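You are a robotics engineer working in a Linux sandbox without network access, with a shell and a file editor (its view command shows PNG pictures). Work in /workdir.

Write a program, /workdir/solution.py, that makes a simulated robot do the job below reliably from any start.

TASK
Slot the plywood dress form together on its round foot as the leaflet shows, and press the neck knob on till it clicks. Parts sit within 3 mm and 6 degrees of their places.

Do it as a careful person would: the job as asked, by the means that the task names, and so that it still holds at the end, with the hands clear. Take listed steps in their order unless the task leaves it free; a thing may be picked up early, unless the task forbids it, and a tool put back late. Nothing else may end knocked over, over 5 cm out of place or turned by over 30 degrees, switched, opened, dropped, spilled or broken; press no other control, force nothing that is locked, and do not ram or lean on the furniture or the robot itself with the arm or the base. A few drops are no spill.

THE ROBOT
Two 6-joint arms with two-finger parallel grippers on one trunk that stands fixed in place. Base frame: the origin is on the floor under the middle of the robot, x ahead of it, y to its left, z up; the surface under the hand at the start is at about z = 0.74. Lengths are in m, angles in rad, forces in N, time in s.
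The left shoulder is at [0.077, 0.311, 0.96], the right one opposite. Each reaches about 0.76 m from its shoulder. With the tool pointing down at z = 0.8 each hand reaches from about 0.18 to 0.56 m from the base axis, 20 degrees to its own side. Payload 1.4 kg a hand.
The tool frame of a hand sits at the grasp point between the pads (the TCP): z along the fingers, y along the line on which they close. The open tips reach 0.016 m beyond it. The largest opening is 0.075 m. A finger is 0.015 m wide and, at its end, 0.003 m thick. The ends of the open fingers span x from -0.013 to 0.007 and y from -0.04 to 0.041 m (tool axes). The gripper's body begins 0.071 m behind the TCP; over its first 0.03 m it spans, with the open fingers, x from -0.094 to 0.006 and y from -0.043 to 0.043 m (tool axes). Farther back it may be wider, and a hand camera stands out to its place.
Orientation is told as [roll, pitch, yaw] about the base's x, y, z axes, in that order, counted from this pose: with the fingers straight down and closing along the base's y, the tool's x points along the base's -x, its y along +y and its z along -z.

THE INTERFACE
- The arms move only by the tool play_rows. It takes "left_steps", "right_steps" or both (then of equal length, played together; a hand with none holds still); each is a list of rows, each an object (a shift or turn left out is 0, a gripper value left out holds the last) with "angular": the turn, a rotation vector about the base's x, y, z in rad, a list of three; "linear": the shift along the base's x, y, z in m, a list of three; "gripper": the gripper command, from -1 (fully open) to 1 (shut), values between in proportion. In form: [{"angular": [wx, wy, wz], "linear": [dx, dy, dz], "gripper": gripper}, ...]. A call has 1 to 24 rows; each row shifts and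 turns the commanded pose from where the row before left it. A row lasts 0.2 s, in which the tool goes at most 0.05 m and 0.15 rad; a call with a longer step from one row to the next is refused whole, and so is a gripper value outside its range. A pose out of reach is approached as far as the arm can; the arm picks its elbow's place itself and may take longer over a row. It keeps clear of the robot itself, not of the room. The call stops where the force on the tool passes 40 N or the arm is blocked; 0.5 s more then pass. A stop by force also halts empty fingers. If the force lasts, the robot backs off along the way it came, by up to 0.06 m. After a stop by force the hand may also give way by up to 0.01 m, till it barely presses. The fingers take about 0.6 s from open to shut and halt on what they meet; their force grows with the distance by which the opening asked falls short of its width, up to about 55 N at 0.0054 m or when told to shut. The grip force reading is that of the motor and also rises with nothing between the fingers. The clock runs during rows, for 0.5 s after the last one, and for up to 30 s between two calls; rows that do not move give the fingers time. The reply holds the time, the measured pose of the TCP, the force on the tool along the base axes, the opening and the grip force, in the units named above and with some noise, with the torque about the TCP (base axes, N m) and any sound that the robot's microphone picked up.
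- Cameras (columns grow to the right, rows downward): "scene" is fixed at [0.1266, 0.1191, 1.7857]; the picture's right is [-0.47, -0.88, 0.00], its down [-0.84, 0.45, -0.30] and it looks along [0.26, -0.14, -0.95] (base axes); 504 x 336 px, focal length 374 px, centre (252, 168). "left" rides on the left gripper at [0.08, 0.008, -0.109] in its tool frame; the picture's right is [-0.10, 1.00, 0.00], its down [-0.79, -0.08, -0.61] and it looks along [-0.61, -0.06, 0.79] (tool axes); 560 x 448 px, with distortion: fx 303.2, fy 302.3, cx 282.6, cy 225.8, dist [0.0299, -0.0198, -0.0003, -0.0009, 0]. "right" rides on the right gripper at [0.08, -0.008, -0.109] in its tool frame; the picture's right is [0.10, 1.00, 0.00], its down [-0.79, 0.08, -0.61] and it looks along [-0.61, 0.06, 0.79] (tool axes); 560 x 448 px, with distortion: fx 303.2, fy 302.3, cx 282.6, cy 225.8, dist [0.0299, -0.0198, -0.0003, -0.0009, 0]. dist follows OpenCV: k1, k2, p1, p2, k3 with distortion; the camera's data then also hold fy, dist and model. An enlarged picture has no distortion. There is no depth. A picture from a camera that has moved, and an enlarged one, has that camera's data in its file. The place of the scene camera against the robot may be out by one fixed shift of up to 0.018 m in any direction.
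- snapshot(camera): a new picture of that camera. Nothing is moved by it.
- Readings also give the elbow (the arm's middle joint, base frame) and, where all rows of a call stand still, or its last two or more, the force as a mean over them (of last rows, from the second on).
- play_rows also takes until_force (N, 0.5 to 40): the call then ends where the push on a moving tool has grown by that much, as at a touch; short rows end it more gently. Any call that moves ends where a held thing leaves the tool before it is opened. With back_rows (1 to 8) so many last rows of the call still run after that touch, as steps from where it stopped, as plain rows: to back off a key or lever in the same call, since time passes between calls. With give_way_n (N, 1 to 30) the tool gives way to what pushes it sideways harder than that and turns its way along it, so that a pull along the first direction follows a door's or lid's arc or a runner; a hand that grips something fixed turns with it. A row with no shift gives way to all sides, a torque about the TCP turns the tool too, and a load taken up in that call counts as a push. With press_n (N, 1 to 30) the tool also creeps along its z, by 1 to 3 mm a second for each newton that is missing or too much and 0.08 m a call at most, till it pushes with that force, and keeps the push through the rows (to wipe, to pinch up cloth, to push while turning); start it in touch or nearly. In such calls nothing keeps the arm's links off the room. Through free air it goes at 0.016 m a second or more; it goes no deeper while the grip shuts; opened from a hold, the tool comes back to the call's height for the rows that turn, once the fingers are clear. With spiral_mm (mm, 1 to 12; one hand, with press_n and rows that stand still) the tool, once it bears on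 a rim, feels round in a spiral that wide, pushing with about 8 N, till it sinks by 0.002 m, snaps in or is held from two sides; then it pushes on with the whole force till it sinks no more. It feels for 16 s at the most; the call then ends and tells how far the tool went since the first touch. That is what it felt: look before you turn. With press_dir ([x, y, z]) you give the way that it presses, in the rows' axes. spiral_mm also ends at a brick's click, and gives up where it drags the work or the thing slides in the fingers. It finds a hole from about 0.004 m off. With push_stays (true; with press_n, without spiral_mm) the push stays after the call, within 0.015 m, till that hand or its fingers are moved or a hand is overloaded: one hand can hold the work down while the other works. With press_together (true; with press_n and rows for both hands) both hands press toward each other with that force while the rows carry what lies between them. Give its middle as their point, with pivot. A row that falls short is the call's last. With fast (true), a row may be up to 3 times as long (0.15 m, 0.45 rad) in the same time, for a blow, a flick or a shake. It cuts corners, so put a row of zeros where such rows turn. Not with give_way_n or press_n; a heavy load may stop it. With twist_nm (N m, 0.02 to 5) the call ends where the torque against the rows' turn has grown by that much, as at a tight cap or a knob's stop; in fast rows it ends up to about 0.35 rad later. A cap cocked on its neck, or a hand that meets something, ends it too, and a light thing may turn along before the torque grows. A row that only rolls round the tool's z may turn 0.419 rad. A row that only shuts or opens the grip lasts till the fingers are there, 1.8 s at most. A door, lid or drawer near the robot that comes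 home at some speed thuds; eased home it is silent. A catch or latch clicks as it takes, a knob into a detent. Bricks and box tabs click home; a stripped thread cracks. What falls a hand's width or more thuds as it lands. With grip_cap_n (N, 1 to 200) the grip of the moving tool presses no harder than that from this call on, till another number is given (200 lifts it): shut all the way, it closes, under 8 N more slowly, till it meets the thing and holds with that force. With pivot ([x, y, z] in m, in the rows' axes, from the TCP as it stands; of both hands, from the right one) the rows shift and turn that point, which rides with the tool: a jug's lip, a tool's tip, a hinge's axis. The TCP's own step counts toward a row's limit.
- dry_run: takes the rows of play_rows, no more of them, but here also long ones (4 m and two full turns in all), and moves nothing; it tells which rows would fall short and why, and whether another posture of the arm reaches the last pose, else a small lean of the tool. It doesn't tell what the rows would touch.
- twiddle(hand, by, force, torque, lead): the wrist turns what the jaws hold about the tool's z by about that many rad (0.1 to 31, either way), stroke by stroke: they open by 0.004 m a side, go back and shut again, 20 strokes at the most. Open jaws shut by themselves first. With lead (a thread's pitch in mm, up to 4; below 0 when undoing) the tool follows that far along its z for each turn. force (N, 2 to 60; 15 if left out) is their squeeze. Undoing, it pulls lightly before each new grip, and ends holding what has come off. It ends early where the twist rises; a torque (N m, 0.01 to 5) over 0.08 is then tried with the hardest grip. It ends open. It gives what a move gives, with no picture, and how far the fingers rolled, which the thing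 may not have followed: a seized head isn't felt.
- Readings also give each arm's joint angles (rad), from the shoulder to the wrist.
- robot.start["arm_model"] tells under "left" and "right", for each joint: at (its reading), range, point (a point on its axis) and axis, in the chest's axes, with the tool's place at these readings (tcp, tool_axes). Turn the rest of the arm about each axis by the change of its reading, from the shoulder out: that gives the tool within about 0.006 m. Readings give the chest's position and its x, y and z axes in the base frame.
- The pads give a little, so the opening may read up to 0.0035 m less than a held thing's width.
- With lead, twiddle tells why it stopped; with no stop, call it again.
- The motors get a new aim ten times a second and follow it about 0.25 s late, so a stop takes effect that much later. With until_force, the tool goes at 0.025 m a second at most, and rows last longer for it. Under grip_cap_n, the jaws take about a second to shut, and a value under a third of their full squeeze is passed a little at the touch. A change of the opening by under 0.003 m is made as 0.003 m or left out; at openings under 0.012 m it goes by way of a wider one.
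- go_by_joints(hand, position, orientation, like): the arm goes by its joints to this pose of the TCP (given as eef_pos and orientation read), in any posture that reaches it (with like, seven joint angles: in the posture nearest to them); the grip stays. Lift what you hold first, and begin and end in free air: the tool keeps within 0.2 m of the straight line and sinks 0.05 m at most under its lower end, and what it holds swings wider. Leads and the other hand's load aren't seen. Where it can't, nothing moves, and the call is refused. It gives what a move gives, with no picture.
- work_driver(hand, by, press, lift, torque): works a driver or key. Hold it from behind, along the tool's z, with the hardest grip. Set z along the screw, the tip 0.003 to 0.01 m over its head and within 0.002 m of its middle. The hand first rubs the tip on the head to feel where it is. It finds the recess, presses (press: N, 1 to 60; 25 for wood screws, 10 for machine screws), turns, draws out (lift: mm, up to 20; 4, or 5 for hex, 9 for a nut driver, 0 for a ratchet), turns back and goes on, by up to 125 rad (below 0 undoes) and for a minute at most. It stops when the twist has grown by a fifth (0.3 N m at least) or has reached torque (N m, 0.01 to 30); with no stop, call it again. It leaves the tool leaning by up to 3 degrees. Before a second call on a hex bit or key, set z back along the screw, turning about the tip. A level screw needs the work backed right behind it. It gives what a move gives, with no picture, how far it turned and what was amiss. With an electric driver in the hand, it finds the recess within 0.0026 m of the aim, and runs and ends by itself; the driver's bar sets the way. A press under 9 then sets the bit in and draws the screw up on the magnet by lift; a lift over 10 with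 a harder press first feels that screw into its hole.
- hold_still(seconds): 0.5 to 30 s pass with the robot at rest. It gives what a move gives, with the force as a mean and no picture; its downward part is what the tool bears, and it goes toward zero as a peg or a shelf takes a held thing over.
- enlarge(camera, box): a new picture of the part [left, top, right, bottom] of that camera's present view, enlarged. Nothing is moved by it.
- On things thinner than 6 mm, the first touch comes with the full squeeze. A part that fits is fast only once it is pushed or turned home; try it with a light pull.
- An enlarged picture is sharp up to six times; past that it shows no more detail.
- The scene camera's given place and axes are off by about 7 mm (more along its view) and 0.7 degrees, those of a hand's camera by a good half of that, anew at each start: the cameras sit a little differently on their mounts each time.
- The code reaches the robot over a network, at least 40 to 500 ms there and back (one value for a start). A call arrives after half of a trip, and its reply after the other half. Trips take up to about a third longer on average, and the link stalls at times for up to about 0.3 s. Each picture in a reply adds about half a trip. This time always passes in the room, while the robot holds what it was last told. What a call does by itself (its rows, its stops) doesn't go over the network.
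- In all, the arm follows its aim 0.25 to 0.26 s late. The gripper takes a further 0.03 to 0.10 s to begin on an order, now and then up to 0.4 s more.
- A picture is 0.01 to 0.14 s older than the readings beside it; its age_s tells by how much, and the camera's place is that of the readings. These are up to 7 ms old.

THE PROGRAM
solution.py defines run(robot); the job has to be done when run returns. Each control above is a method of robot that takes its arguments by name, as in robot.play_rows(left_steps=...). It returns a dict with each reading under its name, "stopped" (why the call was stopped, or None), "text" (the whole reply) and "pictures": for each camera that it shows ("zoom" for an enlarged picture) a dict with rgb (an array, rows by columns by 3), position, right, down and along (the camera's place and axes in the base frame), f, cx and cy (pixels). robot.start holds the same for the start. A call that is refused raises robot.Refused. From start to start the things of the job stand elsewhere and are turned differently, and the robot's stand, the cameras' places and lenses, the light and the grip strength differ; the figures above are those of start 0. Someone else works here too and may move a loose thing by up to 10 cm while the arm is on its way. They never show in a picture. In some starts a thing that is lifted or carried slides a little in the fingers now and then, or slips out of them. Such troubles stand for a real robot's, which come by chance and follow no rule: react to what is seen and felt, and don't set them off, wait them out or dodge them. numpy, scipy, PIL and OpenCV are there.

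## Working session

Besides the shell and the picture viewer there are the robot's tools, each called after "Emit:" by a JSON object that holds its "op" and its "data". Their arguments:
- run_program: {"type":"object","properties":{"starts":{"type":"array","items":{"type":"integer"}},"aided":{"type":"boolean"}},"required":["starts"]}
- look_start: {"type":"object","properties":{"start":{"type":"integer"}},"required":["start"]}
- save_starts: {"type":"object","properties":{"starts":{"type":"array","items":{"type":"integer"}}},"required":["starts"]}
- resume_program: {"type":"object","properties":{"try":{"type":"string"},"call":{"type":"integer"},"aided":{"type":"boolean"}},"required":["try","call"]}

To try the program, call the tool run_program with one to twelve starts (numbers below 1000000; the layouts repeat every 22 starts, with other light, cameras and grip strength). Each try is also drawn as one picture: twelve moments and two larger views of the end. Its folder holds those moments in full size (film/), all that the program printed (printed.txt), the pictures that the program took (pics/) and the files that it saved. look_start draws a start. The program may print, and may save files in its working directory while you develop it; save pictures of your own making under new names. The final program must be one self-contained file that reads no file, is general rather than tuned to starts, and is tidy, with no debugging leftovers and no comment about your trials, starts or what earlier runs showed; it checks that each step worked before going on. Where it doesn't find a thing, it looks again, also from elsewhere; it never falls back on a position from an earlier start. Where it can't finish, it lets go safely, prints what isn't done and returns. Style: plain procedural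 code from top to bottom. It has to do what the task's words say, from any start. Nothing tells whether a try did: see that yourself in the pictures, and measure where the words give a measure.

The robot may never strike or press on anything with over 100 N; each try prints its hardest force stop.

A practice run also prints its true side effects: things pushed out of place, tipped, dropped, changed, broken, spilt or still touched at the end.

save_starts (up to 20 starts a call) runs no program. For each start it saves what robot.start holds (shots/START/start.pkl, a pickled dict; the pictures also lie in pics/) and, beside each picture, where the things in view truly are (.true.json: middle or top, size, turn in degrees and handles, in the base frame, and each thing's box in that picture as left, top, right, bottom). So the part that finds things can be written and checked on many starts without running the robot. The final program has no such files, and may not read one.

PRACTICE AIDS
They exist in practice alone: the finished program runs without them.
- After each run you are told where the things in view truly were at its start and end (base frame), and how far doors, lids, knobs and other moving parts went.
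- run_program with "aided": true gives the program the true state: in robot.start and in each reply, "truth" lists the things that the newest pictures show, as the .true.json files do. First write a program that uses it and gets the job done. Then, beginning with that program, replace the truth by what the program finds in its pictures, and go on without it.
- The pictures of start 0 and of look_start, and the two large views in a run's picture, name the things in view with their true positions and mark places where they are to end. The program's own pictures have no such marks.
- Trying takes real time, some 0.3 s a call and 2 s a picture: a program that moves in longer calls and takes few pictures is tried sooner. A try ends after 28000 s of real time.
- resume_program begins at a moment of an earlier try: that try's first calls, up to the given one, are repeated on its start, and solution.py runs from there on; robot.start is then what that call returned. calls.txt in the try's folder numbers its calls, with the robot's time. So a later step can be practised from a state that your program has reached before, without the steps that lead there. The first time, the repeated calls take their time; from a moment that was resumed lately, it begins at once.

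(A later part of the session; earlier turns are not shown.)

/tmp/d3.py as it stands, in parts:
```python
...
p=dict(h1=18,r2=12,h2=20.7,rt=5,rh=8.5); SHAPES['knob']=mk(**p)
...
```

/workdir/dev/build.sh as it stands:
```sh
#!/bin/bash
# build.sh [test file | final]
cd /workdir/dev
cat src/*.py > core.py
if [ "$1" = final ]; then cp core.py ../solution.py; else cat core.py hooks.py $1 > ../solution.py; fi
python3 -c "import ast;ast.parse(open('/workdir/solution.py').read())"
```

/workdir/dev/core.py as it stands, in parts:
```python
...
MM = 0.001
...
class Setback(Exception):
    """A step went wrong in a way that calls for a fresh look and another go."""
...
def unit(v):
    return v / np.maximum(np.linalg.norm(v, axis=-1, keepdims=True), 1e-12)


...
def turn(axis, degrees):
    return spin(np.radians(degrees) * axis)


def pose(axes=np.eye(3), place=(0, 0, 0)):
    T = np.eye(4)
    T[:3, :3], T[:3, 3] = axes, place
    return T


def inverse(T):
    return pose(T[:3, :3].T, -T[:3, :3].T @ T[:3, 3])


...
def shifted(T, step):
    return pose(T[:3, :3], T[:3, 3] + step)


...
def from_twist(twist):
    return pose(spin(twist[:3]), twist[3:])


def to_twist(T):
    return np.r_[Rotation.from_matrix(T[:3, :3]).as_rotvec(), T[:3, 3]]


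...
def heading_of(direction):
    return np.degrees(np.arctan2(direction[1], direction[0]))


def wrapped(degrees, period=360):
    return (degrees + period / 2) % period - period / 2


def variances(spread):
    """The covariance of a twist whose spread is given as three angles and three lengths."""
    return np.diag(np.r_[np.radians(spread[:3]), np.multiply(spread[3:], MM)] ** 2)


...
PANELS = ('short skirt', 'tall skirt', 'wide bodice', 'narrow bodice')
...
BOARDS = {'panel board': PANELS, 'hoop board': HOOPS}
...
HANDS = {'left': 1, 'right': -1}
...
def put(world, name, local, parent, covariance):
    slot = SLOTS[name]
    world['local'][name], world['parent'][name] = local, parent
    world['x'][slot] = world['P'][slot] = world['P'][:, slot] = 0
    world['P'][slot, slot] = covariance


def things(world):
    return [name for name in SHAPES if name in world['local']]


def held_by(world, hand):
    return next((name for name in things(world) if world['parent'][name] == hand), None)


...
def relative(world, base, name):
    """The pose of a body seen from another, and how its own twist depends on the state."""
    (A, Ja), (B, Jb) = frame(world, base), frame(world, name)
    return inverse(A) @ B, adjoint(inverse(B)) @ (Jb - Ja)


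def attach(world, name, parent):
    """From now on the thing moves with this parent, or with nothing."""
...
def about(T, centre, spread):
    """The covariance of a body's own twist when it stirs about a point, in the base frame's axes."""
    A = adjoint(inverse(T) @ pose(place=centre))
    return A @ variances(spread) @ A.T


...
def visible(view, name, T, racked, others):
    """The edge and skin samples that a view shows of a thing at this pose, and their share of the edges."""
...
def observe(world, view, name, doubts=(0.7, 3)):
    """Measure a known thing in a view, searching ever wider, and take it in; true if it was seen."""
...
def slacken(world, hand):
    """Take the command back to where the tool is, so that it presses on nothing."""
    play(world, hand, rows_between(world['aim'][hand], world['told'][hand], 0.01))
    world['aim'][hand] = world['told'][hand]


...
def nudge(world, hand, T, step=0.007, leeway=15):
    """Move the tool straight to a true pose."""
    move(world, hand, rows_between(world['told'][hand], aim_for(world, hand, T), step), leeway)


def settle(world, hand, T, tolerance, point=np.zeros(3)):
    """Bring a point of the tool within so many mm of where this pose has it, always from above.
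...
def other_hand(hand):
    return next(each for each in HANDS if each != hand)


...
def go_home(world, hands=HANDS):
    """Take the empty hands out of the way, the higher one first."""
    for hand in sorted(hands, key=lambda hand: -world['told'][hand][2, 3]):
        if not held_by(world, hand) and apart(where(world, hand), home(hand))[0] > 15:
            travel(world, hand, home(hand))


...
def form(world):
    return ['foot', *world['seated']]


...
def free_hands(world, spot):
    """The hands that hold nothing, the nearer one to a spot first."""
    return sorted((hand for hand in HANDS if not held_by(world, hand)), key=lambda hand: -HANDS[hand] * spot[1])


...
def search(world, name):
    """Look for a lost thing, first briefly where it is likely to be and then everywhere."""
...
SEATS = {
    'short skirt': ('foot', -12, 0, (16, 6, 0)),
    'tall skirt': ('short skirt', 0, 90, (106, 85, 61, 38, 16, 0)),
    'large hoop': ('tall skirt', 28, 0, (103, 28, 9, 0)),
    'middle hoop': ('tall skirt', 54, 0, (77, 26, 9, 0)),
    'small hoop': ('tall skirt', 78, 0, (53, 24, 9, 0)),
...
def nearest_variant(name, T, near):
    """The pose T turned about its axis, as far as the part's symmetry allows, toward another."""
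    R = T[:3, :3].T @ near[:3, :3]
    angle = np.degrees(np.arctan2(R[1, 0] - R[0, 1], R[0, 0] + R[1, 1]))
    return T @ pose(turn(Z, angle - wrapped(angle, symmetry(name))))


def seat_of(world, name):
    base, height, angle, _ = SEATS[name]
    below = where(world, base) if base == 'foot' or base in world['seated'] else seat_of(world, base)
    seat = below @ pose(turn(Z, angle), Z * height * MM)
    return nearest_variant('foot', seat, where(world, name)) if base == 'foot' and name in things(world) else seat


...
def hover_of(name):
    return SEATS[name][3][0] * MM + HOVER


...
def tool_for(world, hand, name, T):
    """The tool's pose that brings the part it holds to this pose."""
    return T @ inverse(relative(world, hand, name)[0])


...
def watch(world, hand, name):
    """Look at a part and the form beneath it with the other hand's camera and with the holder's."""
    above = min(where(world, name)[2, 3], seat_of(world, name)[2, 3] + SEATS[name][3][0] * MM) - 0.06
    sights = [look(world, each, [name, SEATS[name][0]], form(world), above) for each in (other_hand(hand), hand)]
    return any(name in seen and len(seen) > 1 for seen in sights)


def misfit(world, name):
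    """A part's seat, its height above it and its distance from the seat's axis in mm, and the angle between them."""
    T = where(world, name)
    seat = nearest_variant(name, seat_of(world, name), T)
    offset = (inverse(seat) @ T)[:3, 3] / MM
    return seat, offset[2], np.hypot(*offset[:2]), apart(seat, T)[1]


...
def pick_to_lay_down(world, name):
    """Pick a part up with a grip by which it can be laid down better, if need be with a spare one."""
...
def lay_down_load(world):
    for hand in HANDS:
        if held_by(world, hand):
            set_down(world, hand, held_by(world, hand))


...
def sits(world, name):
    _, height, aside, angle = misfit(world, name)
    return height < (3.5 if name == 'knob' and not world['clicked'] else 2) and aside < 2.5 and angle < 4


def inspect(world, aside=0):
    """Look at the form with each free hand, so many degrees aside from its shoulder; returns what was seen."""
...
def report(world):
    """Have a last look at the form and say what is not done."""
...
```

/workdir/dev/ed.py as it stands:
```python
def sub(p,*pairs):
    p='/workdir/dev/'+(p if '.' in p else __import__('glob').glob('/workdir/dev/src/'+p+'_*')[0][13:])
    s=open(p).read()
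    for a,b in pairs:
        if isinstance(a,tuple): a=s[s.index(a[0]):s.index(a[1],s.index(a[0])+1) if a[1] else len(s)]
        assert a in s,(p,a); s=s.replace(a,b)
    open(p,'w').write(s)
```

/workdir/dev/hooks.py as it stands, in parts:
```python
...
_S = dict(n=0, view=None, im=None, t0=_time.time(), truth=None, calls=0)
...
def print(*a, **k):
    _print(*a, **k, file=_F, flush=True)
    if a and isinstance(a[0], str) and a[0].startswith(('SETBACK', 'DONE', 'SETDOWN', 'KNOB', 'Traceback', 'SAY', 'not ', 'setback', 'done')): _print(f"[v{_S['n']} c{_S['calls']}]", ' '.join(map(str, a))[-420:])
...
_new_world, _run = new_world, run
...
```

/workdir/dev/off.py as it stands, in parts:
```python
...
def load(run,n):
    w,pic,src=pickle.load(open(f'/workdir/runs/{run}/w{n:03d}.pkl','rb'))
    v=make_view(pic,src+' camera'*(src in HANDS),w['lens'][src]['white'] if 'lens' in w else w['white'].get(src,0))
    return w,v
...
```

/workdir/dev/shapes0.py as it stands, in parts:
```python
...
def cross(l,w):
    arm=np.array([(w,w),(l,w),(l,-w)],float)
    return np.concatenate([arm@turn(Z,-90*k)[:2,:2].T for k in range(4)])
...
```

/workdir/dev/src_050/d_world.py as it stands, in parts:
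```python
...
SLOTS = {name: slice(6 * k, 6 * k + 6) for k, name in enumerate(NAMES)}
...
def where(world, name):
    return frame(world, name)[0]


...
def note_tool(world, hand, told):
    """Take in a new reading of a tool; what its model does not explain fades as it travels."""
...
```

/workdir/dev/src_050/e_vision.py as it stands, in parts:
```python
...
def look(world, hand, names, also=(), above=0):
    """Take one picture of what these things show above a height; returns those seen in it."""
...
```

View /tmp/m1.png

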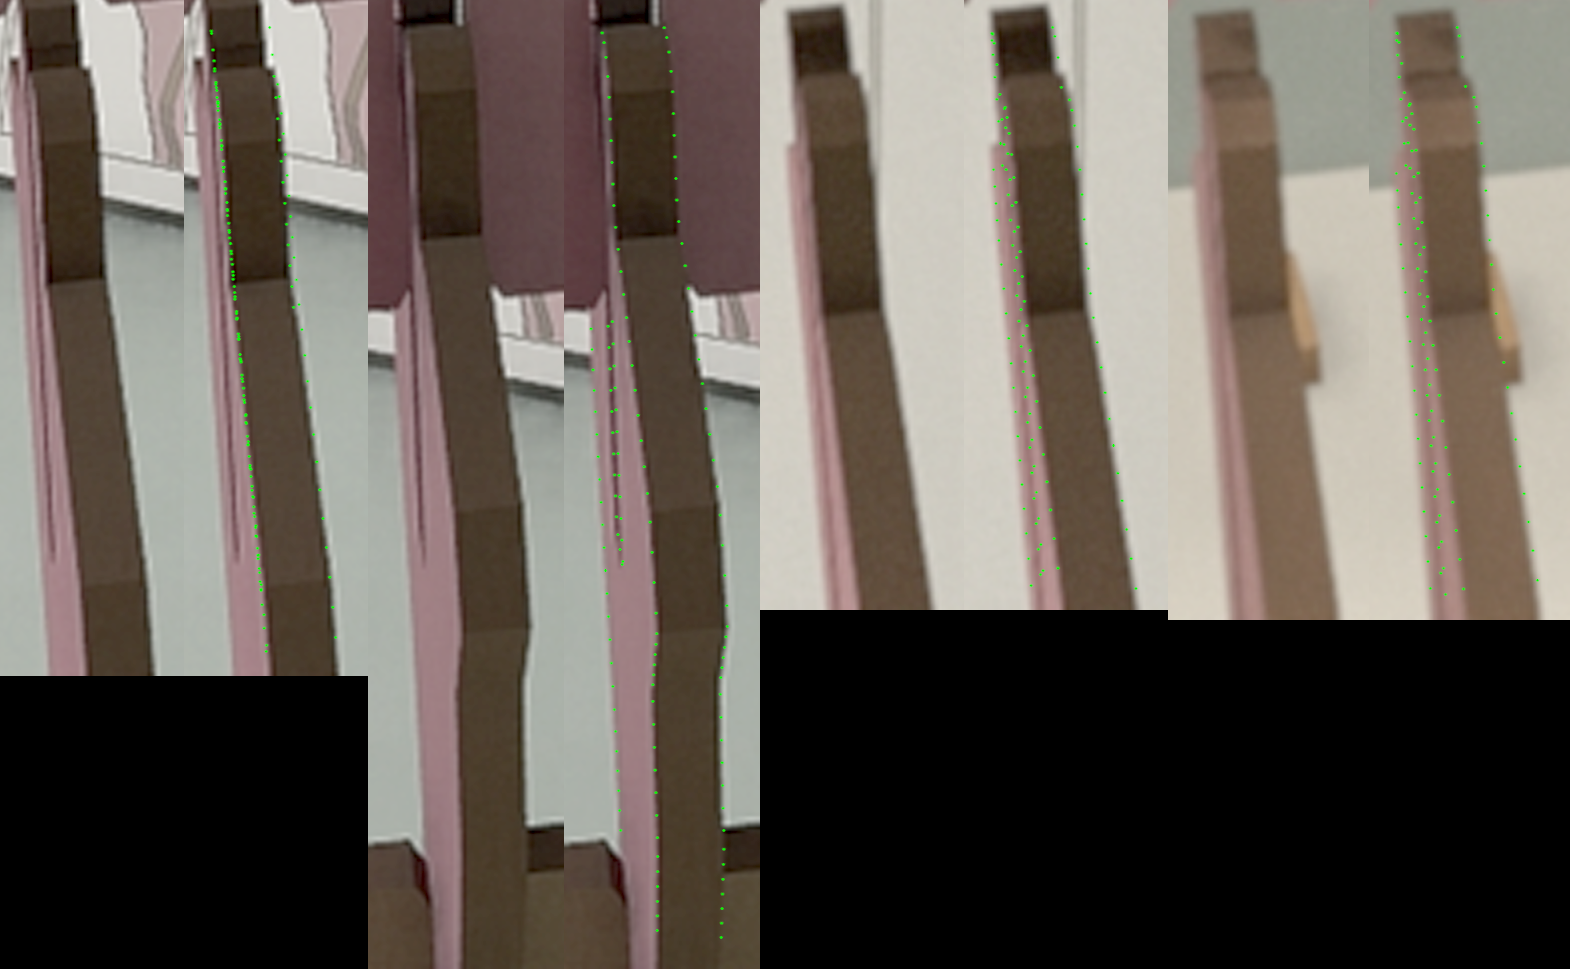

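```bash
cd /workdir/dev; export PYTHONPATH=$PYTHONPATH:/workdir/dev; sed -n 142,168p src/d_world.py; nproc; cat > replay.py <<'EOF'
# replay the first, contact-free looks of each panel's lowering with a changed vision
from off import *
import re,copy,multiprocessing as mp
def sequences():
    out=[]
    for r in sorted(glob.glob('/workdir/runs/0[45][0-9]_*/log.txt')):
        run=r.split('/')[-2]
        if not glob.glob(f'/workdir/runs/{run}/w0*.pkl'): continue
        cur=None
        for l in open(r):
            if l.startswith('-- view'): n=int(l.split()[2])
            m=re.match(r'LOWER (.*?) (True|False) h (\S+)',l)
            if m and m.group(1) in PANELS[1:]:
                nm,h=m.group(1),float(m.group(3))
                if h>SEATS[nm][3][0]-2.5 and m.group(2)=='True':
                    if cur and cur[1]==nm and cur[2][-1]==n-2: cur[2]+=[n-1,n]
                    elif h>SEATS[nm][3][0]+2: cur=[run,nm,[n-1,n]]; out.append(cur)
    return [s for s in out if len(s[2])>=4]
def one(s):
    run,name,ns=s; base=SEATS[name][0]; w=None; rows=[]
    for n in ns:
        wn,v=load(run,n)
        if w is None: w=wn
        else:
            w['reply']=wn['reply']
            for h in HANDS: S.note_tool(w,h,wn['told'][h])
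        ok=[S.observe(w,v,k,(0.7,3,9)) for k in (name,base)]
        for k in form(w):
            if k!=base: S.observe(w,v,k)
        T=where(w,name); seat=nearest_variant(name,seat_of(w,name),T); e=to_twist(inverse(seat)@T)
        rows.append(np.r_[np.degrees(e[:3]),e[3:]*1000,all(ok),np.degrees(to_twist(w['local'][base]@from_twist(w['x'][SLOTS[base]])@inverse(pose(turn(Z,0))))[:3])*0, np.degrees(where(w,base)[2,:2]), heading_of(where(w,base)[:3,0])])
    return name,run,np.array(rows)
def evaluate(label):
    with mp.Pool(os.cpu_count()) as p: res=p.map(one,sequences())
    for nm in PANELS[1:]:
        R=[r for n,_,r in res if n==nm]
        d=np.concatenate([(r[3::2]-r[2::2])[:,:6] for r in R])      # change made by the holder's view
        b=np.concatenate([r[2:,10:]-r[2:,10:].mean(0) for r in R]); b[:,2]=wrapped(b[:,2])
        tilt=np.concatenate([r[3::2,10:12] for r in R])
        print(label,nm,len(R),len(d),'holder step rms',np.sqrt((d**2).mean(0)),'max angle %.1f aside %.1f'%(np.linalg.norm(d[:,:3],axis=1).max(),np.hypot(d[:,3],d[:,4]).max()),'base jitter',b.std(0),'base tilt rms',np.sqrt((tilt**2).mean(0)),'seen %.2f'%np.mean([r[:,6].mean() for r in R]))
    return res
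EOF
cat > /tmp/e2.py <<'EOF'
from replay import *
t=time.time(); evaluate('V0'); print(time.time()-t)
EOF
OMP_NUM_THREADS=1 OPENBLAS_NUM_THREADS=1 python3 /tmp/e2.py
```

```text
    world['P'] = (P + P.T) / 2
    for thing in things(world):
        world['local'][thing] = world['local'][thing] @ from_twist(world['x'][SLOTS[thing]])
        world['x'][SLOTS[thing]] = 0


def note_tool(world, hand, told):
    """Take in a new reading of a tool; what its model does not explain fades as it travels."""
    distance, angle = apart(world['told'][hand], told)
    keep, slot = np.exp(-(distance + 3 * angle + 1 + 4 * (distance > 0.3)) / 150), SLOTS[hand]
    world['told'][hand] = told
    world['x'][slot] *= keep
    world['P'][slot] *= keep
    world['P'][:, slot] *= keep
    world['P'][slot, slot] += (1 - keep ** 2) * variances(WOBBLE)
    slot = SLOTS[hand + ' joints']
    world['P'][slot, slot] += (1 - keep ** 2) * np.diag((0.015 * JOINT_SPREAD) ** 2)


def joints_for(world, hand, T):
    """The joint readings at which the tool truly has this pose, and the margin left to the arm's limits."""
    T = inverse(base_error(world, hand)) @ T @ inverse(from_twist(world['x'][SLOTS[hand]]))
    joints, slack = arm_joints(hand, T)
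    joints = joints - joint_errors(world, hand, gravity_torques(hand, joints))
    return joints, min(slack, 0.1 * np.minimum(joints - LOWEST, HIGHEST - joints).min())


2
V0 tall skirt 30 38 holder step rms [0.01 0.02 0.02 0.05 0.01 0.01] max angle 0.1 aside 0.1 base jitter [0.01 0.01 0.02] base tilt rms [0.12 0.18] seen 0.50
V0 wide bodice 31 47 holder step rms [0.03 0.08 0.2  0.6  0.23 0.14] max angle 0.9 aside 1.9 base jitter [0.02 0.04 0.1 ] base tilt rms [0.12 0.19] seen 0.81
V0 narrow bodice 30 70 holder step rms [0.54 0.56 0.73 0.69 2.19 1.01] max angle 4.5 aside 18.0 base jitter [0.34 0.27 0.41] base tilt rms [0.54 0.57] seen 0.99
80.12932205200195
```

```bash
cd /workdir/dev; export PYTHONPATH=$PYTHONPATH:/workdir/dev; python3 - <<'EOF'
s=open('replay.py').read()
s=s.replace("if h>SEATS[nm][3][0]-2.5 and m.group(2)=='True':","if h>3 and m.group(2)=='True' and not (run=='052_start82001' and n>154):")
s=s.replace("elif h>SEATS[nm][3][0]+2:","elif h>SEATS[nm][3][0]+2:")
i=s.index("        d=np.concatenate"); j=s.index("    return res")
s=s[:i]+'''        d=np.concatenate([(r[3::2]-r[2::2]) for r in R]); d[:,12]=wrapped(d[:,12]); a=np.linalg.norm(d[:,10:],axis=1); l=np.hypot(d[:,3],d[:,4])
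        free=[r[r[:,5]>SEATS[nm][3][0]-2.5][1:] for r in R]; free=[r for r in free if len(r)>2]
        b=np.concatenate([wrapped(r[:,10:]-r[-1,10:]) for r in free])
        print(label,nm,len(R),len(d),'base turned by holder view: median %.2f p90 %.2f >1deg %d'%(np.median(a),np.percentile(a,90),(a>1).sum()),'aside median %.2f p90 %.2f'%(np.median(l),np.percentile(l,90)),'free jitter',b.std(0),'free tilt rms %.2f'%np.sqrt((np.concatenate(free)[:,10:12]**2).sum(1).mean()),'seen %.2f'%np.mean([r[:,6].mean() for r in R]))
'''+s[j:]
s=s.replace("PANELS[1:]","PARTS").replace("def sequences","PARTS=PANELS[1:]\ndef sequences")
open('replay.py','w').write(s)
EOF
cat > /tmp/e2.py <<'EOF'
import replay
from replay import *
import core
mode=sys.argv[1]
if len(sys.argv)>2: replay.PARTS=(sys.argv[2],)
m0=core.measure; f0=core.facing
def measure(view,name,T,cov,racked,others):
    m=m0(view,name,T,cov,racked,others)
    if 'pose' in m and name in PANELS:
        eye=inverse(m['pose'])[:3,3]; E=visible(view,name,m['pose'],racked,others)[0]
        if len(E):
            near=E[(unit(eye-E[:,:3])*E[:,9:12]).sum(1)>0]; c=(near if len(near) else E)[:,:3].mean(0); ray=unit(eye-c)
            k=np.clip(2-abs(ray[1])/0.06,0,1)
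            u=np.cross(Y,ray)*np.radians(2.5)*k; sw=np.r_[u,np.cross(c,u)]
            m['noise']=m['noise']+np.outer(sw,sw)+about(np.eye(4),c,(0.3*k,0,float(mode[1:])*k,0,0.2*k,0))
    return m
def facing(name,T,racked):
    edges,skin=f0(name,T,racked)
    if name in PANELS:
        rays=unit(inverse(T)[:3,3]-edges[:,:3])
        edges=edges[((rays*edges[:,9:12]).sum(1)>0)|(np.abs(rays[:,1])>float(mode[1:]))]
    return edges,skin
if mode[0]=='a': core.measure=measure
if mode[0]=='b': core.facing=facing
evaluate(mode)
EOF
export OMP_NUM_THREADS=1 OPENBLAS_NUM_THREADS=1; for m in 0 a0.3 a1.5 b0.08; do python3 /tmp/e2.py $m "narrow bodice"; done
```

```text
0 narrow bodice 30 194 base turned by holder view: median 0.17 p90 1.06 >1deg 21 aside median 0.53 p90 1.33 free jitter [0.12 0.41 0.63] free tilt rms 0.48 seen 1.00
a0.3 narrow bodice 30 194 base turned by holder view: median 0.07 p90 0.20 >1deg 0 aside median 0.43 p90 1.12 free jitter [0.05 0.11 0.05] free tilt rms 0.18 seen 1.00
a1.5 narrow bodice 30 194 base turned by holder view: median 0.05 p90 0.16 >1deg 1 aside median 0.40 p90 1.15 free jitter [0.05 0.1  0.04] free tilt rms 0.18 seen 1.00
b0.08 narrow bodice 30 194 base turned by holder view: median 0.17 p90 0.48 >1deg 3 aside median 0.48 p90 1.20 free jitter [0.08 0.23 0.24] free tilt rms 0.36 seen 0.98
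```

```bash
cd /workdir/dev; export PYTHONPATH=$PYTHONPATH:/workdir/dev OMP_NUM_THREADS=1 OPENBLAS_NUM_THREADS=1; for p in "tall skirt" "wide bodice"; do for m in 0 a1.0; do python3 /tmp/e2.py $m "$p"; done; done
```

```text
0 tall skirt 32 315 base turned by holder view: median 0.03 p90 0.23 >1deg 4 aside median 0.17 p90 0.90 free jitter [0.01 0.02 0.05] free tilt rms 0.22 seen 0.77
a1.0 tall skirt 32 315 base turned by holder view: median 0.02 p90 0.09 >1deg 0 aside median 0.12 p90 0.77 free jitter [0.01 0.02 0.05] free tilt rms 0.22 seen 0.76
0 wide bodice 30 95 base turned by holder view: median 0.08 p90 0.24 >1deg 1 aside median 0.27 p90 0.95 free jitter [0.03 0.05 0.11] free tilt rms 0.21 seen 0.83
a1.0 wide bodice 30 95 base turned by holder view: median 0.04 p90 0.11 >1deg 0 aside median 0.32 p90 0.87 free jitter [0.03 0.04 0.06] free tilt rms 0.19 seen 0.84
```

```bash
cd /workdir/dev; export PYTHONPATH=$PYTHONPATH:/workdir/dev; grep -c "edge_on" src/e_vision.py; python3 - <<'EOF'
from ed import sub
sub('e', ("def measure(view, name, T, covariance, racked, others):", '''def edge_on_noise(edges, T):
    """The further noise of a panel that is seen edge-on: its far edges are easily taken for its near ones."""
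    eye = inverse(T)[:3, 3]
    near = ((eye - edges[:, :3]) * edges[:, 9:12]).sum(1) > 0
    centre = np.average(edges[:, :3], axis=0, weights=near + 1e-6)
    ray = unit(eye - centre)
    axis = np.radians(2.5) * np.cross(Y, ray)
    swing = np.r_[axis, np.cross(centre, axis)]
    noise = np.outer(swing, swing) + about(np.eye(4), centre, (0.3, 0, 1, 0, 0.2, 0))
    return noise * np.clip(2 - abs(ray[1]) / 0.06, 0, 1) ** 2


def measure(view, name, T, covariance, racked, others):'''),
 ("    noise = noise + variances((0.4, 0.4, 0.3, 1.5, 1.5, 1.5)) * (name in BOARDS)\n",
  "    if name in PANELS:\n        noise = noise + edge_on_noise(edges, seen)\n    elif name in BOARDS:\n        noise = noise + variances((0.4, 0.4, 0.3, 1.5, 1.5, 1.5))\n"))
sub('f', ("def settle(world, hand, T, tolerance, point=np.zeros(3)):", "def settle(world, hand, T, tolerance, point=np.zeros(3), lift=0.01):"),
 ("over = shifted(aim, Z * 0.01)", "over = shifted(aim, Z * lift)"))
sub('i', (("def watch(", "def misfit("), '''def watch(world, hand, name):
    """Look at a part and the one beneath it with the other hand's camera and the holder's; true if both are there."""
    base = SEATS[name][0]
    above = min(where(world, name)[2, 3], seat_of(world, name)[2, 3] + SEATS[name][3][0] * MM) - 0.06
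    sights = [look(world, each, [name, base], form(world), above) for each in (other_hand(hand), hand)]
    return any(name in seen and len(seen) > 1 for seen in sights) and any(base in seen for seen in sights)


'''),
 ('''    """Lower a part into its seat stop by stop; push on where it rubs, draw back and line it up anew where it jams."""
    stops, level, goes, jams = SEATS[name][3], 0, 0, 0
''', '''    """Lower a part into its seat stop by stop; push on where it rubs, draw back and line it up anew where it jams.

    Where the part beneath clings to it and has come up with it, it is not lifted any further.
    """
    base, stops, level, goes, jams = SEATS[name][0], SEATS[name][3], 0, 0, 0
'''),
 ("raise Setback(f'the {name} cannot be seen over the form')", "raise Setback(f'the {name} is not to be seen over the {base}')"),
 ("            settle(world, hand, goal, 1 if level else 0.6, relative(world, hand, name)[0][:3, 3])\n",
  "            lift = 0 if base in SEATS and misfit(world, base)[1] > 2 else 0.01\n            settle(world, hand, goal, 1 if level else 0.6, relative(world, hand, name)[0][:3, 3], lift)\n"))
sub('j', ("def draw_back(world):", '''def confirm(world, names, seen):
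    """Whether these parts are seen in their seats, if need be from further sides; notes all that is seen."""
    for aside in (35, -35):
        if not all(name in seen and sits(world, name) for name in names):
            seen |= inspect(world, aside)
    return all(name in seen and sits(world, name) for name in names)


def draw_back(world):'''),
 ("    elif top != 'foot' and len(free_hands(world, Z)) == 2 and not (top in seen and sits(world, top)):", "    elif top != 'foot' and not confirm(world, [top], seen):"),
 ("""    if 'foot' not in things(world):
        search(world, 'foot')
""", """    if any(held_by(world, hand) not in (None, name) for hand in HANDS):
        lay_down_load(world)
    elif 'foot' not in things(world):
        search(world, 'foot')
"""),
 (("def last_look(", "def report("), '''def last_look(world, seen):
    seen |= inspect(world)
    confirm(world, world['seated'], seen)


'''))
EOF
awk 'length>120{print FILENAME": "FNR}' src/*.py; ./build.sh; OMP_NUM_THREADS=1 OPENBLAS_NUM_THREADS=1 python3 /tmp/e2.py 0 "narrow bodice"
```

```text
0
0 narrow bodice 30 194 base turned by holder view: median 0.06 p90 0.17 >1deg 0 aside median 0.41 p90 1.13 free jitter [0.05 0.1  0.04] free tilt rms 0.18 seen 1.00
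```

```bash
cd /workdir/dev; cat > t18.py <<'EOF'

# repeated insertions of the narrow bodice; at odd starts the wide one is first taken away unknown to the program
import re as _re
_lower1, _fetch1 = lower, fetch
def lower(world, hand, name):
    while name == 'narrow bodice' and _S['cycles']:
        _lower1(world, hand, name); _S['cycles'] -= 1
        slacken(world, hand)
        seat = misfit(world, name)[0]
        for h in (0.02, 0.045, hover_of(name)):
            nudge(world, hand, tool_for(world, hand, name, shifted(seat, Z * h)), 0.004)
        nudge(world, hand, tool_for(world, hand, name, shifted(seat, Z * (hover_of(name) + 0.01) + _S['g'].normal(0, (0.003, 0.003, 0)))))
    return _lower1(world, hand, name)
def fetch(world, name):
    if name == 'narrow bodice' and _S['steal']:
        _S['steal'] = False; w = 'wide bodice'; local = world['local'][w]; cov = world['P'][SLOTS[w], SLOTS[w]].copy()
        go_home(world); attach(world, world['seated'].pop(), None); pick_to_lay_down(world, w); lay_down_load(world)
        world['last_seen'].pop(w, None); put(world, w, local, 'tall skirt', cov); world['seated'].append(w); print('SAY taken away')
    return _fetch1(world, name)
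def _test(robot):
    k = int(_re.search(r'start(\d+)', _os.getcwd()).group(1)); _S['g'] = np.random.default_rng(k)
    _S['cycles'], _S['steal'] = 5, k % 3 == 0
    _run(robot)
EOF
./build.sh t18.py
```

```text
(no output)
```

Emit:
{"op": "run_program", "data": {"starts": [82001,82002,81005,81007,90012,90015,90018,81003]}}

```text
start 82001: the program ran to its end; ended at 856 s after 607 calls; force stops 0; side effects: none; picture: runs/053_start82001/film.png
truly, at the start (base frame, m): weighted round foot middle [0.487, 0.07, 0.751], turned 27.0 degrees; short skirt panel middle [0.448, 0.314, 0.799], turned -73.0 degrees; tall skirt panel middle [0.597, 0.358, 0.811], turned -73.0 degrees; wide bodice panel middle [0.511, 0.385, 0.792], turned -73.0 degrees; narrow bodice panel middle [0.54, 0.287, 0.78], turned -73.0 degrees; large hoop middle [0.622, -0.167, 0.758], turned -90.0 degrees; middle hoop middle [0.482, -0.219, 0.758], turned -90.0 degrees; small hoop middle [0.512, -0.092, 0.758], turned -90.0 degrees; neck knob middle [0.363, -0.184, 0.753], turned 105.0 degrees; cardboard base middle [0.539, -0.407, 0.745], turned 101.0 degrees; dress panel board middle [0.506, 0.331, 0.75], turned -73.0 degrees
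truly, at the end (base frame, m): weighted round foot middle [0.487, 0.07, 0.751], turned 27.0 degrees; short skirt panel middle [0.488, 0.07, 0.801], turned -153.0 degrees; tall skirt panel middle [0.488, 0.069, 0.813], turned -63.0 degrees; wide bodice panel middle [0.488, 0.07, 0.896], turned -153.0 degrees; narrow bodice panel middle [0.487, 0.073, 0.908], turned -63.0 degrees; large hoop middle [0.488, 0.07, 0.78], turned -30.0 degrees; middle hoop middle [0.487, 0.069, 0.806], turned -101.0 degrees; small hoop middle [0.487, 0.069, 0.83], turned -21.0 degrees; neck knob middle [0.488, 0.07, 0.941], turned -145.0 degrees; dress panel board middle [0.505, 0.331, 0.75], turned -73.0 degrees; cardboard base middle [0.539, -0.407, 0.745], turned 101.0 degrees; dress hoop board middle [0.552, -0.157, 0.748], turned -90.0 degrees
[v13 c48] SETDOWN knob [0.35 0.06 0.75] 3
[v237 c604] done: the knob has clicked
views 237 calls 607 real 711 sim 856.4

start 82002: the program ran to its end; ended at 2320 s after 1381 calls; force stops 0; side effects: none; picture: runs/053_start82002/film.png
truly, at the start (base frame, m): weighted round foot middle [0.518, 0.025, 0.751], turned -72.0 degrees; short skirt panel middle [0.455, 0.262, 0.799], turned -91.0 degrees; tall skirt panel middle [0.61, 0.258, 0.811], turned -91.0 degrees; wide bodice panel middle [0.536, 0.31, 0.792], turned -91.0 degrees; narrow bodice panel middle [0.534, 0.208, 0.78], turned -91.0 degrees; large hoop middle [0.61, -0.215, 0.758], turned -90.0 degrees; middle hoop middle [0.47, -0.267, 0.758], turned -90.0 degrees; small hoop middle [0.5, -0.14, 0.758], turned -90.0 degrees; neck knob middle [0.554, -0.306, 0.761], turned 139.0 degrees; cardboard base middle [0.498, -0.429, 0.745], turned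 100.0 degrees; dress panel board middle [0.515, 0.26, 0.75], turned -91.0 degrees
truly, at the end (base frame, m): weighted round foot middle [0.519, 0.027, 0.751], turned -73.0 degrees; short skirt panel middle [0.519, 0.027, 0.801], turned -163.0 degrees; tall skirt panel middle [0.519, 0.027, 0.813], turned -73.0 degrees; wide bodice panel middle [0.52, 0.027, 0.896], turned -163.0 degrees; narrow bodice panel middle [0.521, 0.023, 0.908], turned 107.0 degrees; large hoop middle [0.52, 0.027, 0.78], turned -36.0 degrees; middle hoop middle [0.519, 0.026, 0.806], turned -116.0 degrees; small hoop middle [0.519, 0.027, 0.83], turned -26.0 degrees; neck knob middle [0.52, 0.026, 0.941], turned -167.0 degrees; cardboard base middle [0.498, -0.429, 0.745], turned 100.0 degrees; dress panel board middle [0.514, 0.26, 0.75], turned -91.0 degrees; dress hoop board middle [0.54, -0.205, 0.748], turned -90.0 degrees
[v134 c369] SETDOWN wide bodice [0.35 0.02 0.75] 1
[v135 c372] SAY taken away
[v141 c395] setback: the narrow bodice is not to be seen over the wide bodice
[v147 c421] SETDOWN narrow bodice [0.35 0.02 0.75] 6
[v186 c582] setback: the narrow bodice is not where it was
[v206 c681] setback: the left hand has no free way
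[v210 c718] setback: the left hand has no free way
[v214 c755] setback: the left hand has no free way
[v218 c792] setback: the left hand has no free way
[v222 c829] setback: the left hand has no free way
[v227 c862] setback: the narrow bodice is not where it was
[v231 c897] setback: the left hand has no free way
[v236 c930] setback: the narrow bodice is not where it was
[v240 c965] setback: the left hand has no free way
[v244 c1002] setback: the left hand has no free way
[v249 c1036] setback: the narrow bodice is not where it was
[v259 c1092] SETDOWN narrow bodice [ 0.35 -0.02  0.74] 1
[v369 c1378] done: the knob has clicked
views 369 calls 1381 real 1427 sim 2320.4

start 81005: the program ran to its end; ended at 826 s after 553 calls; force stops 0; side effects: none; picture: runs/053_start81005/film.png
truly, at the start (base frame, m): weighted round foot middle [0.498, 0.056, 0.751], turned 1.0 degrees; short skirt panel middle [0.47, 0.281, 0.799], turned -93.0 degrees; tall skirt panel middle [0.625, 0.272, 0.811], turned -93.0 degrees; wide bodice panel middle [0.553, 0.327, 0.792], turned -93.0 degrees; narrow bodice panel middle [0.547, 0.225, 0.78], turned -93.0 degrees; large hoop middle [0.6, -0.214, 0.758], turned -91.0 degrees; middle hoop middle [0.459, -0.264, 0.758], turned -91.0 degrees; small hoop middle [0.491, -0.137, 0.758], turned -91.0 degrees; neck knob middle [0.564, -0.043, 0.753], turned 168.0 degrees; dress hoop board middle [0.53, -0.203, 0.748], turned -91.0 degrees; dress panel board middle [0.53, 0.278, 0.75], turned -93.0 degrees
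truly, at the end (base frame, m): weighted round foot middle [0.498, 0.056, 0.751], turned 1.0 degrees; short skirt panel middle [0.498, 0.056, 0.801], turned -89.0 degrees; tall skirt panel middle [0.498, 0.056, 0.813], turned -179.0 degrees; wide bodice panel middle [0.497, 0.056, 0.896], turned -89.0 degrees; narrow bodice panel middle [0.501, 0.056, 0.908], turned -179.0 degrees; large hoop middle [0.498, 0.056, 0.78], turned -60.0 degrees; middle hoop middle [0.498, 0.057, 0.806], turned -56.0 degrees; small hoop middle [0.498, 0.057, 0.83], turned -56.0 degrees; neck knob middle [0.497, 0.056, 0.941], turned 100.0 degrees; cardboard base middle [0.507, -0.444, 0.745], turned 97.0 degrees; dress panel board middle [0.53, 0.278, 0.75], turned -93.0 degrees; dress hoop board middle [0.53, -0.203, 0.748], turned -91.0 degrees
[v11 c43] SETDOWN knob [0.35 0.14 0.75] 1
[v211 c550] done: the knob has clicked
views 211 calls 553 real 670 sim 825.5

start 81007: the program ran to its end; ended at 1079 s after 675 calls; force stops 0; side effects: none; picture: runs/053_start81007/film.png
truly, at the start (base frame, m): weighted round foot middle [0.466, 0.088, 0.751], turned 70.0 degrees; short skirt panel middle [0.474, 0.344, 0.799], turned -101.0 degrees; tall skirt panel middle [0.626, 0.313, 0.811], turned -101.0 degrees; wide bodice panel middle [0.562, 0.377, 0.792], turned -101.0 degrees; narrow bodice panel middle [0.542, 0.278, 0.78], turned -101.0 degrees; large hoop middle [0.61, -0.165, 0.758], turned -90.0 degrees; middle hoop middle [0.47, -0.217, 0.758], turned -90.0 degrees; small hoop middle [0.5, -0.09, 0.758], turned -90.0 degrees; neck knob middle [0.444, -0.017, 0.757], turned 72.0 degrees; cardboard base middle [0.578, -0.386, 0.745], turned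 81.0 degrees; dress panel board middle [0.532, 0.332, 0.75], turned -101.0 degrees
truly, at the end (base frame, m): weighted round foot middle [0.467, 0.087, 0.751], turned 89.0 degrees; short skirt panel middle [0.467, 0.088, 0.801], turned -91.0 degrees; tall skirt panel middle [0.466, 0.087, 0.813], turned 179.0 degrees; wide bodice panel middle [0.467, 0.088, 0.896], turned -92.0 degrees; narrow bodice panel middle [0.47, 0.088, 0.908], turned 179.0 degrees; large hoop middle [0.467, 0.088, 0.78], turned -64.0 degrees; middle hoop middle [0.466, 0.087, 0.806], turned 36.0 degrees; small hoop middle [0.467, 0.088, 0.83], turned -44.0 degrees; neck knob middle [0.467, 0.088, 0.942], turned 22.0 degrees; dress panel board middle [0.532, 0.332, 0.75], turned -101.0 degrees; cardboard base middle [0.578, -0.386, 0.745], turned 81.0 degrees; dress hoop board middle [0.54, -0.155, 0.748], turned -90.0 degrees
[v11 c46] SETDOWN knob [0.35 0.02 0.75] 1
[v33 c118] SAY turned 20
[v249 c672] done: the knob has clicked
views 249 calls 675 real 837 sim 1078.7

start 90012: the program ran to its end; ended at 1756 s after 892 calls; force stops 0; side effects: none; picture: runs/053_start90012/film.png
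truly, at the start (base frame, m): weighted round foot middle [0.531, 0.041, 0.751], turned -117.0 degrees; short skirt panel middle [0.469, 0.301, 0.799], turned -100.0 degrees; tall skirt panel middle [0.622, 0.274, 0.811], turned -100.0 degrees; wide bodice panel middle [0.557, 0.336, 0.792], turned -100.0 degrees; narrow bodice panel middle [0.539, 0.236, 0.78], turned -100.0 degrees; large hoop middle [0.606, -0.212, 0.758], turned -89.0 degrees; middle hoop middle [0.467, -0.266, 0.758], turned -89.0 degrees; small hoop middle [0.494, -0.139, 0.758], turned -89.0 degrees; neck knob middle [0.362, -0.288, 0.753], turned -15.0 degrees; dress panel board middle [0.528, 0.291, 0.75], turned -100.0 degrees; cardboard base middle [0.622, -0.46, 0.745], turned 95.0 degrees; dress hoop board middle [0.535, -0.203, 0.748], turned -89.0 degrees
truly, at the end (base frame, m): weighted round foot middle [0.534, 0.038, 0.751], turned -71.0 degrees; short skirt panel middle [0.534, 0.038, 0.801], turned -71.0 degrees; tall skirt panel middle [0.534, 0.038, 0.813], turned -161.0 degrees; wide bodice panel middle [0.534, 0.038, 0.896], turned -72.0 degrees; narrow bodice panel middle [0.537, 0.039, 0.908], turned -162.0 degrees; large hoop middle [0.533, 0.038, 0.78], turned -52.0 degrees; middle hoop middle [0.533, 0.038, 0.806], turned -43.0 degrees; small hoop middle [0.533, 0.038, 0.83], turned -33.0 degrees; neck knob middle [0.533, 0.038, 0.941], turned 79.0 degrees; dress panel board middle [0.528, 0.291, 0.75], turned -100.0 degrees; dress hoop board middle [0.535, -0.203, 0.748], turned -89.0 degrees; cardboard base middle [0.622, -0.46, 0.745], turned 95.0 degrees
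[v20 c60] SETDOWN knob [0.35 0.02 0.75] 1
[v40 c129] SAY turned 48
[v149 c417] SETDOWN wide bodice [0.35 0.1  0.75] 1
[v150 c421] SAY taken away
[v156 c443] setback: the narrow bodice is not to be seen over the wide bodice
[v162 c465] SETDOWN narrow bodice [0.39 0.14 0.75] 14
[v306 c889] done: the knob has clicked
views 306 calls 892 real 1129 sim 1755.3

start 90015: the program ran to its end; ended at 8479 s after 4336 calls; force stops 0; side effects: none; picture: runs/053_start90015/film.png
truly, at the start (base frame, m): weighted round foot middle [0.498, 0.033, 0.751], turned -30.0 degrees; short skirt panel middle [0.474, 0.296, 0.799], turned -95.0 degrees; tall skirt panel middle [0.629, 0.283, 0.811], turned -95.0 degrees; wide bodice panel middle [0.558, 0.339, 0.792], turned -95.0 degrees; narrow bodice panel middle [0.55, 0.238, 0.78], turned -95.0 degrees; large hoop middle [0.61, -0.215, 0.758], turned -90.0 degrees; middle hoop middle [0.47, -0.267, 0.758], turned -90.0 degrees; small hoop middle [0.5, -0.14, 0.758], turned -90.0 degrees; neck knob middle [0.327, -0.118, 0.753], turned -85.0 degrees; dress hoop board middle [0.54, -0.205, 0.748], turned -90.0 degrees; dress panel board middle [0.534, 0.291, 0.75], turned -95.0 degrees
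truly, at the end (base frame, m): weighted round foot middle [0.499, 0.03, 0.751], turned -4.0 degrees; short skirt panel middle [0.498, 0.03, 0.801], turned -94.0 degrees; tall skirt panel middle [0.498, 0.03, 0.813], turned 176.0 degrees; wide bodice panel middle [0.498, 0.03, 0.896], turned -94.0 degrees; narrow bodice panel middle [0.195, 0.05, 0.742], turned -4.0 degrees; large hoop middle [0.498, 0.03, 0.78], turned -77.0 degrees; middle hoop middle [0.498, 0.029, 0.806], turned -65.0 degrees; small hoop middle [0.498, 0.03, 0.83], turned -36.0 degrees; neck knob middle [0.327, -0.118, 0.753], turned -85.0 degrees; dress panel board middle [0.534, 0.291, 0.75], turned -95.0 degrees; cardboard base middle [0.576, -0.457, 0.745], turned 61.0 degrees; dress hoop board middle [0.54, -0.205, 0.748], turned -90.0 degrees
[v31 c95] SAY turned 28
[v134 c384] SETDOWN wide bodice [0.35 0.06 0.75] 1
[v135 c388] SAY taken away
[v141 c411] setback: the narrow bodice is not to be seen over the wide bodice
[v147 c433] SETDOWN narrow bodice [0.35 0.06 0.75] 2
[v217 c659] setback: the wide bodice cannot be found
[v288 c901] setback: the wide bodice cannot be found
[v359 c1137] setback: the wide bodice cannot be found
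[v426 c1379] setback: the narrow bodice is not where it was
[v466 c1528] SAY stopped in row 7 (right hand): the arm was blocked; the commanded pose is now the measured one []
[v466 c1529] setback: the right hand was held up
[v533 c1749] setback: the narrow bodice cannot be found
[v600 c1974] setback: the narrow bodice cannot be found
[v667 c2198] setback: the narrow bodice cannot be found
[v734 c2413] setback: the narrow bodice cannot be found
[v801 c2629] setback: the narrow bodice cannot be found
[v868 c2844] setback: the narrow bodice cannot be found
[v935 c3060] setback: the narrow bodice cannot be found
[v1002 c3279] setback: the narrow bodice cannot be found
[v1039 c3423] SAY stopped in row 20 (right hand): the arm was blocked (hand on something outside); the commanded pose is now the measured one []
[v1039 c3424] setback: the right hand was held up
[v1106 c3645] setback: the narrow bodice cannot be found
[v1173 c3871] setback: the narrow bodice cannot be found
[v1240 c4087] setback: the narrow bodice cannot be found
[v1307 c4304] setback: the narrow bodice cannot be found
[v1311 c4333] not done: not in its seat: narrow bodice, knob
[v1311 c4333] not done: the knob has not clicked
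views 1311 calls 4336 real 5237 sim 8478.7

start 90018: the program ran to its end; ended at 1839 s after 1089 calls; force stops 0; side effects: none; picture: runs/053_start90018/film.png
truly, at the start (base frame, m): weighted round foot middle [0.47, 0.014, 0.751], turned 9.0 degrees; short skirt panel middle [0.454, 0.27, 0.799], turned -92.0 degrees; tall skirt panel middle [0.609, 0.263, 0.811], turned -92.0 degrees; wide bodice panel middle [0.536, 0.316, 0.792], turned -92.0 degrees; narrow bodice panel middle [0.532, 0.215, 0.78], turned -92.0 degrees; large hoop middle [0.61, -0.215, 0.758], turned -90.0 degrees; middle hoop middle [0.47, -0.267, 0.758], turned -90.0 degrees; small hoop middle [0.5, -0.14, 0.758], turned -90.0 degrees; neck knob middle [0.405, -0.114, 0.761], turned 19.0 degrees; dress hoop board middle [0.54, -0.205, 0.748], turned -90.0 degrees; dress panel board middle [0.514, 0.267, 0.75], turned -92.0 degrees
truly, at the end (base frame, m): weighted round foot middle [0.47, 0.014, 0.751], turned 9.0 degrees; short skirt panel middle [0.469, 0.014, 0.801], turned -171.0 degrees; tall skirt panel middle [0.469, 0.014, 0.813], turned -81.0 degrees; wide bodice panel middle [0.469, 0.014, 0.896], turned -171.0 degrees; narrow bodice panel middle [0.47, 0.01, 0.908], turned 99.0 degrees; large hoop middle [0.469, 0.014, 0.78], turned -24.0 degrees; middle hoop middle [0.469, 0.013, 0.806], turned -129.0 degrees; small hoop middle [0.469, 0.013, 0.83], turned -48.0 degrees; neck knob middle [0.47, 0.013, 0.941], turned -8.0 degrees; dress panel board middle [0.514, 0.267, 0.75], turned -92.0 degrees; dress hoop board middle [0.54, -0.205, 0.748], turned -90.0 degrees; cardboard base middle [0.621, -0.436, 0.745], turned 95.0 degrees
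[v128 c353] SETDOWN wide bodice [0.35 0.06 0.75] 0
[v129 c357] SAY taken away
[v135 c379] setback: the narrow bodice is not to be seen over the wide bodice
[v141 c408] SETDOWN narrow bodice [0.35 0.06 0.75] 14
[v189 c581] setback: there is no way to take the wide bodice
[v210 c663] setback: the narrow bodice is not where it was
[v239 c780] SETDOWN narrow bodice [0.43 0.1  0.76] 65
[v246 c810] SETDOWN narrow bodice [0.35 0.1  0.74] 1
[v351 c1086] done: the knob has clicked
views 351 calls 1089 real 1306 sim 1839.3

start 81003: the program ran to its end; ended at 1909 s after 1018 calls; force stops 0; side effects: none; picture: runs/053_start81003/film.png
truly, at the start (base frame, m): weighted round foot middle [0.583, 0.029, 0.751], turned -174.0 degrees; short skirt panel middle [0.449, 0.27, 0.799], turned -91.0 degrees; tall skirt panel middle [0.604, 0.267, 0.811], turned -91.0 degrees; wide bodice panel middle [0.53, 0.318, 0.792], turned -91.0 degrees; narrow bodice panel middle [0.528, 0.217, 0.78], turned -91.0 degrees; large hoop middle [0.618, -0.218, 0.758], turned -91.0 degrees; middle hoop middle [0.477, -0.268, 0.758], turned -91.0 degrees; small hoop middle [0.509, -0.142, 0.758], turned -91.0 degrees; neck knob middle [0.396, -0.119, 0.757], turned -169.0 degrees; cardboard base middle [0.557, -0.443, 0.745], turned 100.0 degrees; dress panel board middle [0.509, 0.269, 0.75], turned -91.0 degrees
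truly, at the end (base frame, m): weighted round foot middle [0.587, 0.029, 0.751], turned -149.0 degrees; short skirt panel middle [0.586, 0.029, 0.801], turned -60.0 degrees; tall skirt panel middle [0.586, 0.029, 0.813], turned -150.0 degrees; wide bodice panel middle [0.587, 0.029, 0.896], turned -61.0 degrees; narrow bodice panel middle [0.59, 0.03, 0.908], turned -151.0 degrees; large hoop middle [0.587, 0.03, 0.78], turned -32.0 degrees; middle hoop middle [0.587, 0.029, 0.806], turned 111.0 degrees; small hoop middle [0.586, 0.029, 0.83], turned -42.0 degrees; neck knob middle [0.587, 0.028, 0.941], turned -44.0 degrees; dress panel board middle [0.509, 0.269, 0.75], turned -91.0 degrees; cardboard base middle [0.557, -0.443, 0.745], turned 100.0 degrees; dress hoop board middle [0.548, -0.207, 0.748], turned -91.0 degrees
[v30 c88] SAY turned 12
[v95 c256] SETDOWN middle hoop [0.35 0.02 0.75] 13
[v156 c426] setback: the wide bodice is not to be seen over the tall skirt
[v176 c487] SETDOWN wide bodice [0.39 0.06 0.75] 1
[v177 c491] SAY taken away
[v183 c514] setback: the narrow bodice is not to be seen over the wide bodice
[v189 c536] SETDOWN narrow bodice [0.35 0.02 0.75] 1
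[v215 c667] SAY turned 28
[v216 c672] setback: the wide bodice is not where it was
[v336 c1015] done: the knob has clicked
views 336 calls 1018 real 1258 sim 1908.8
```

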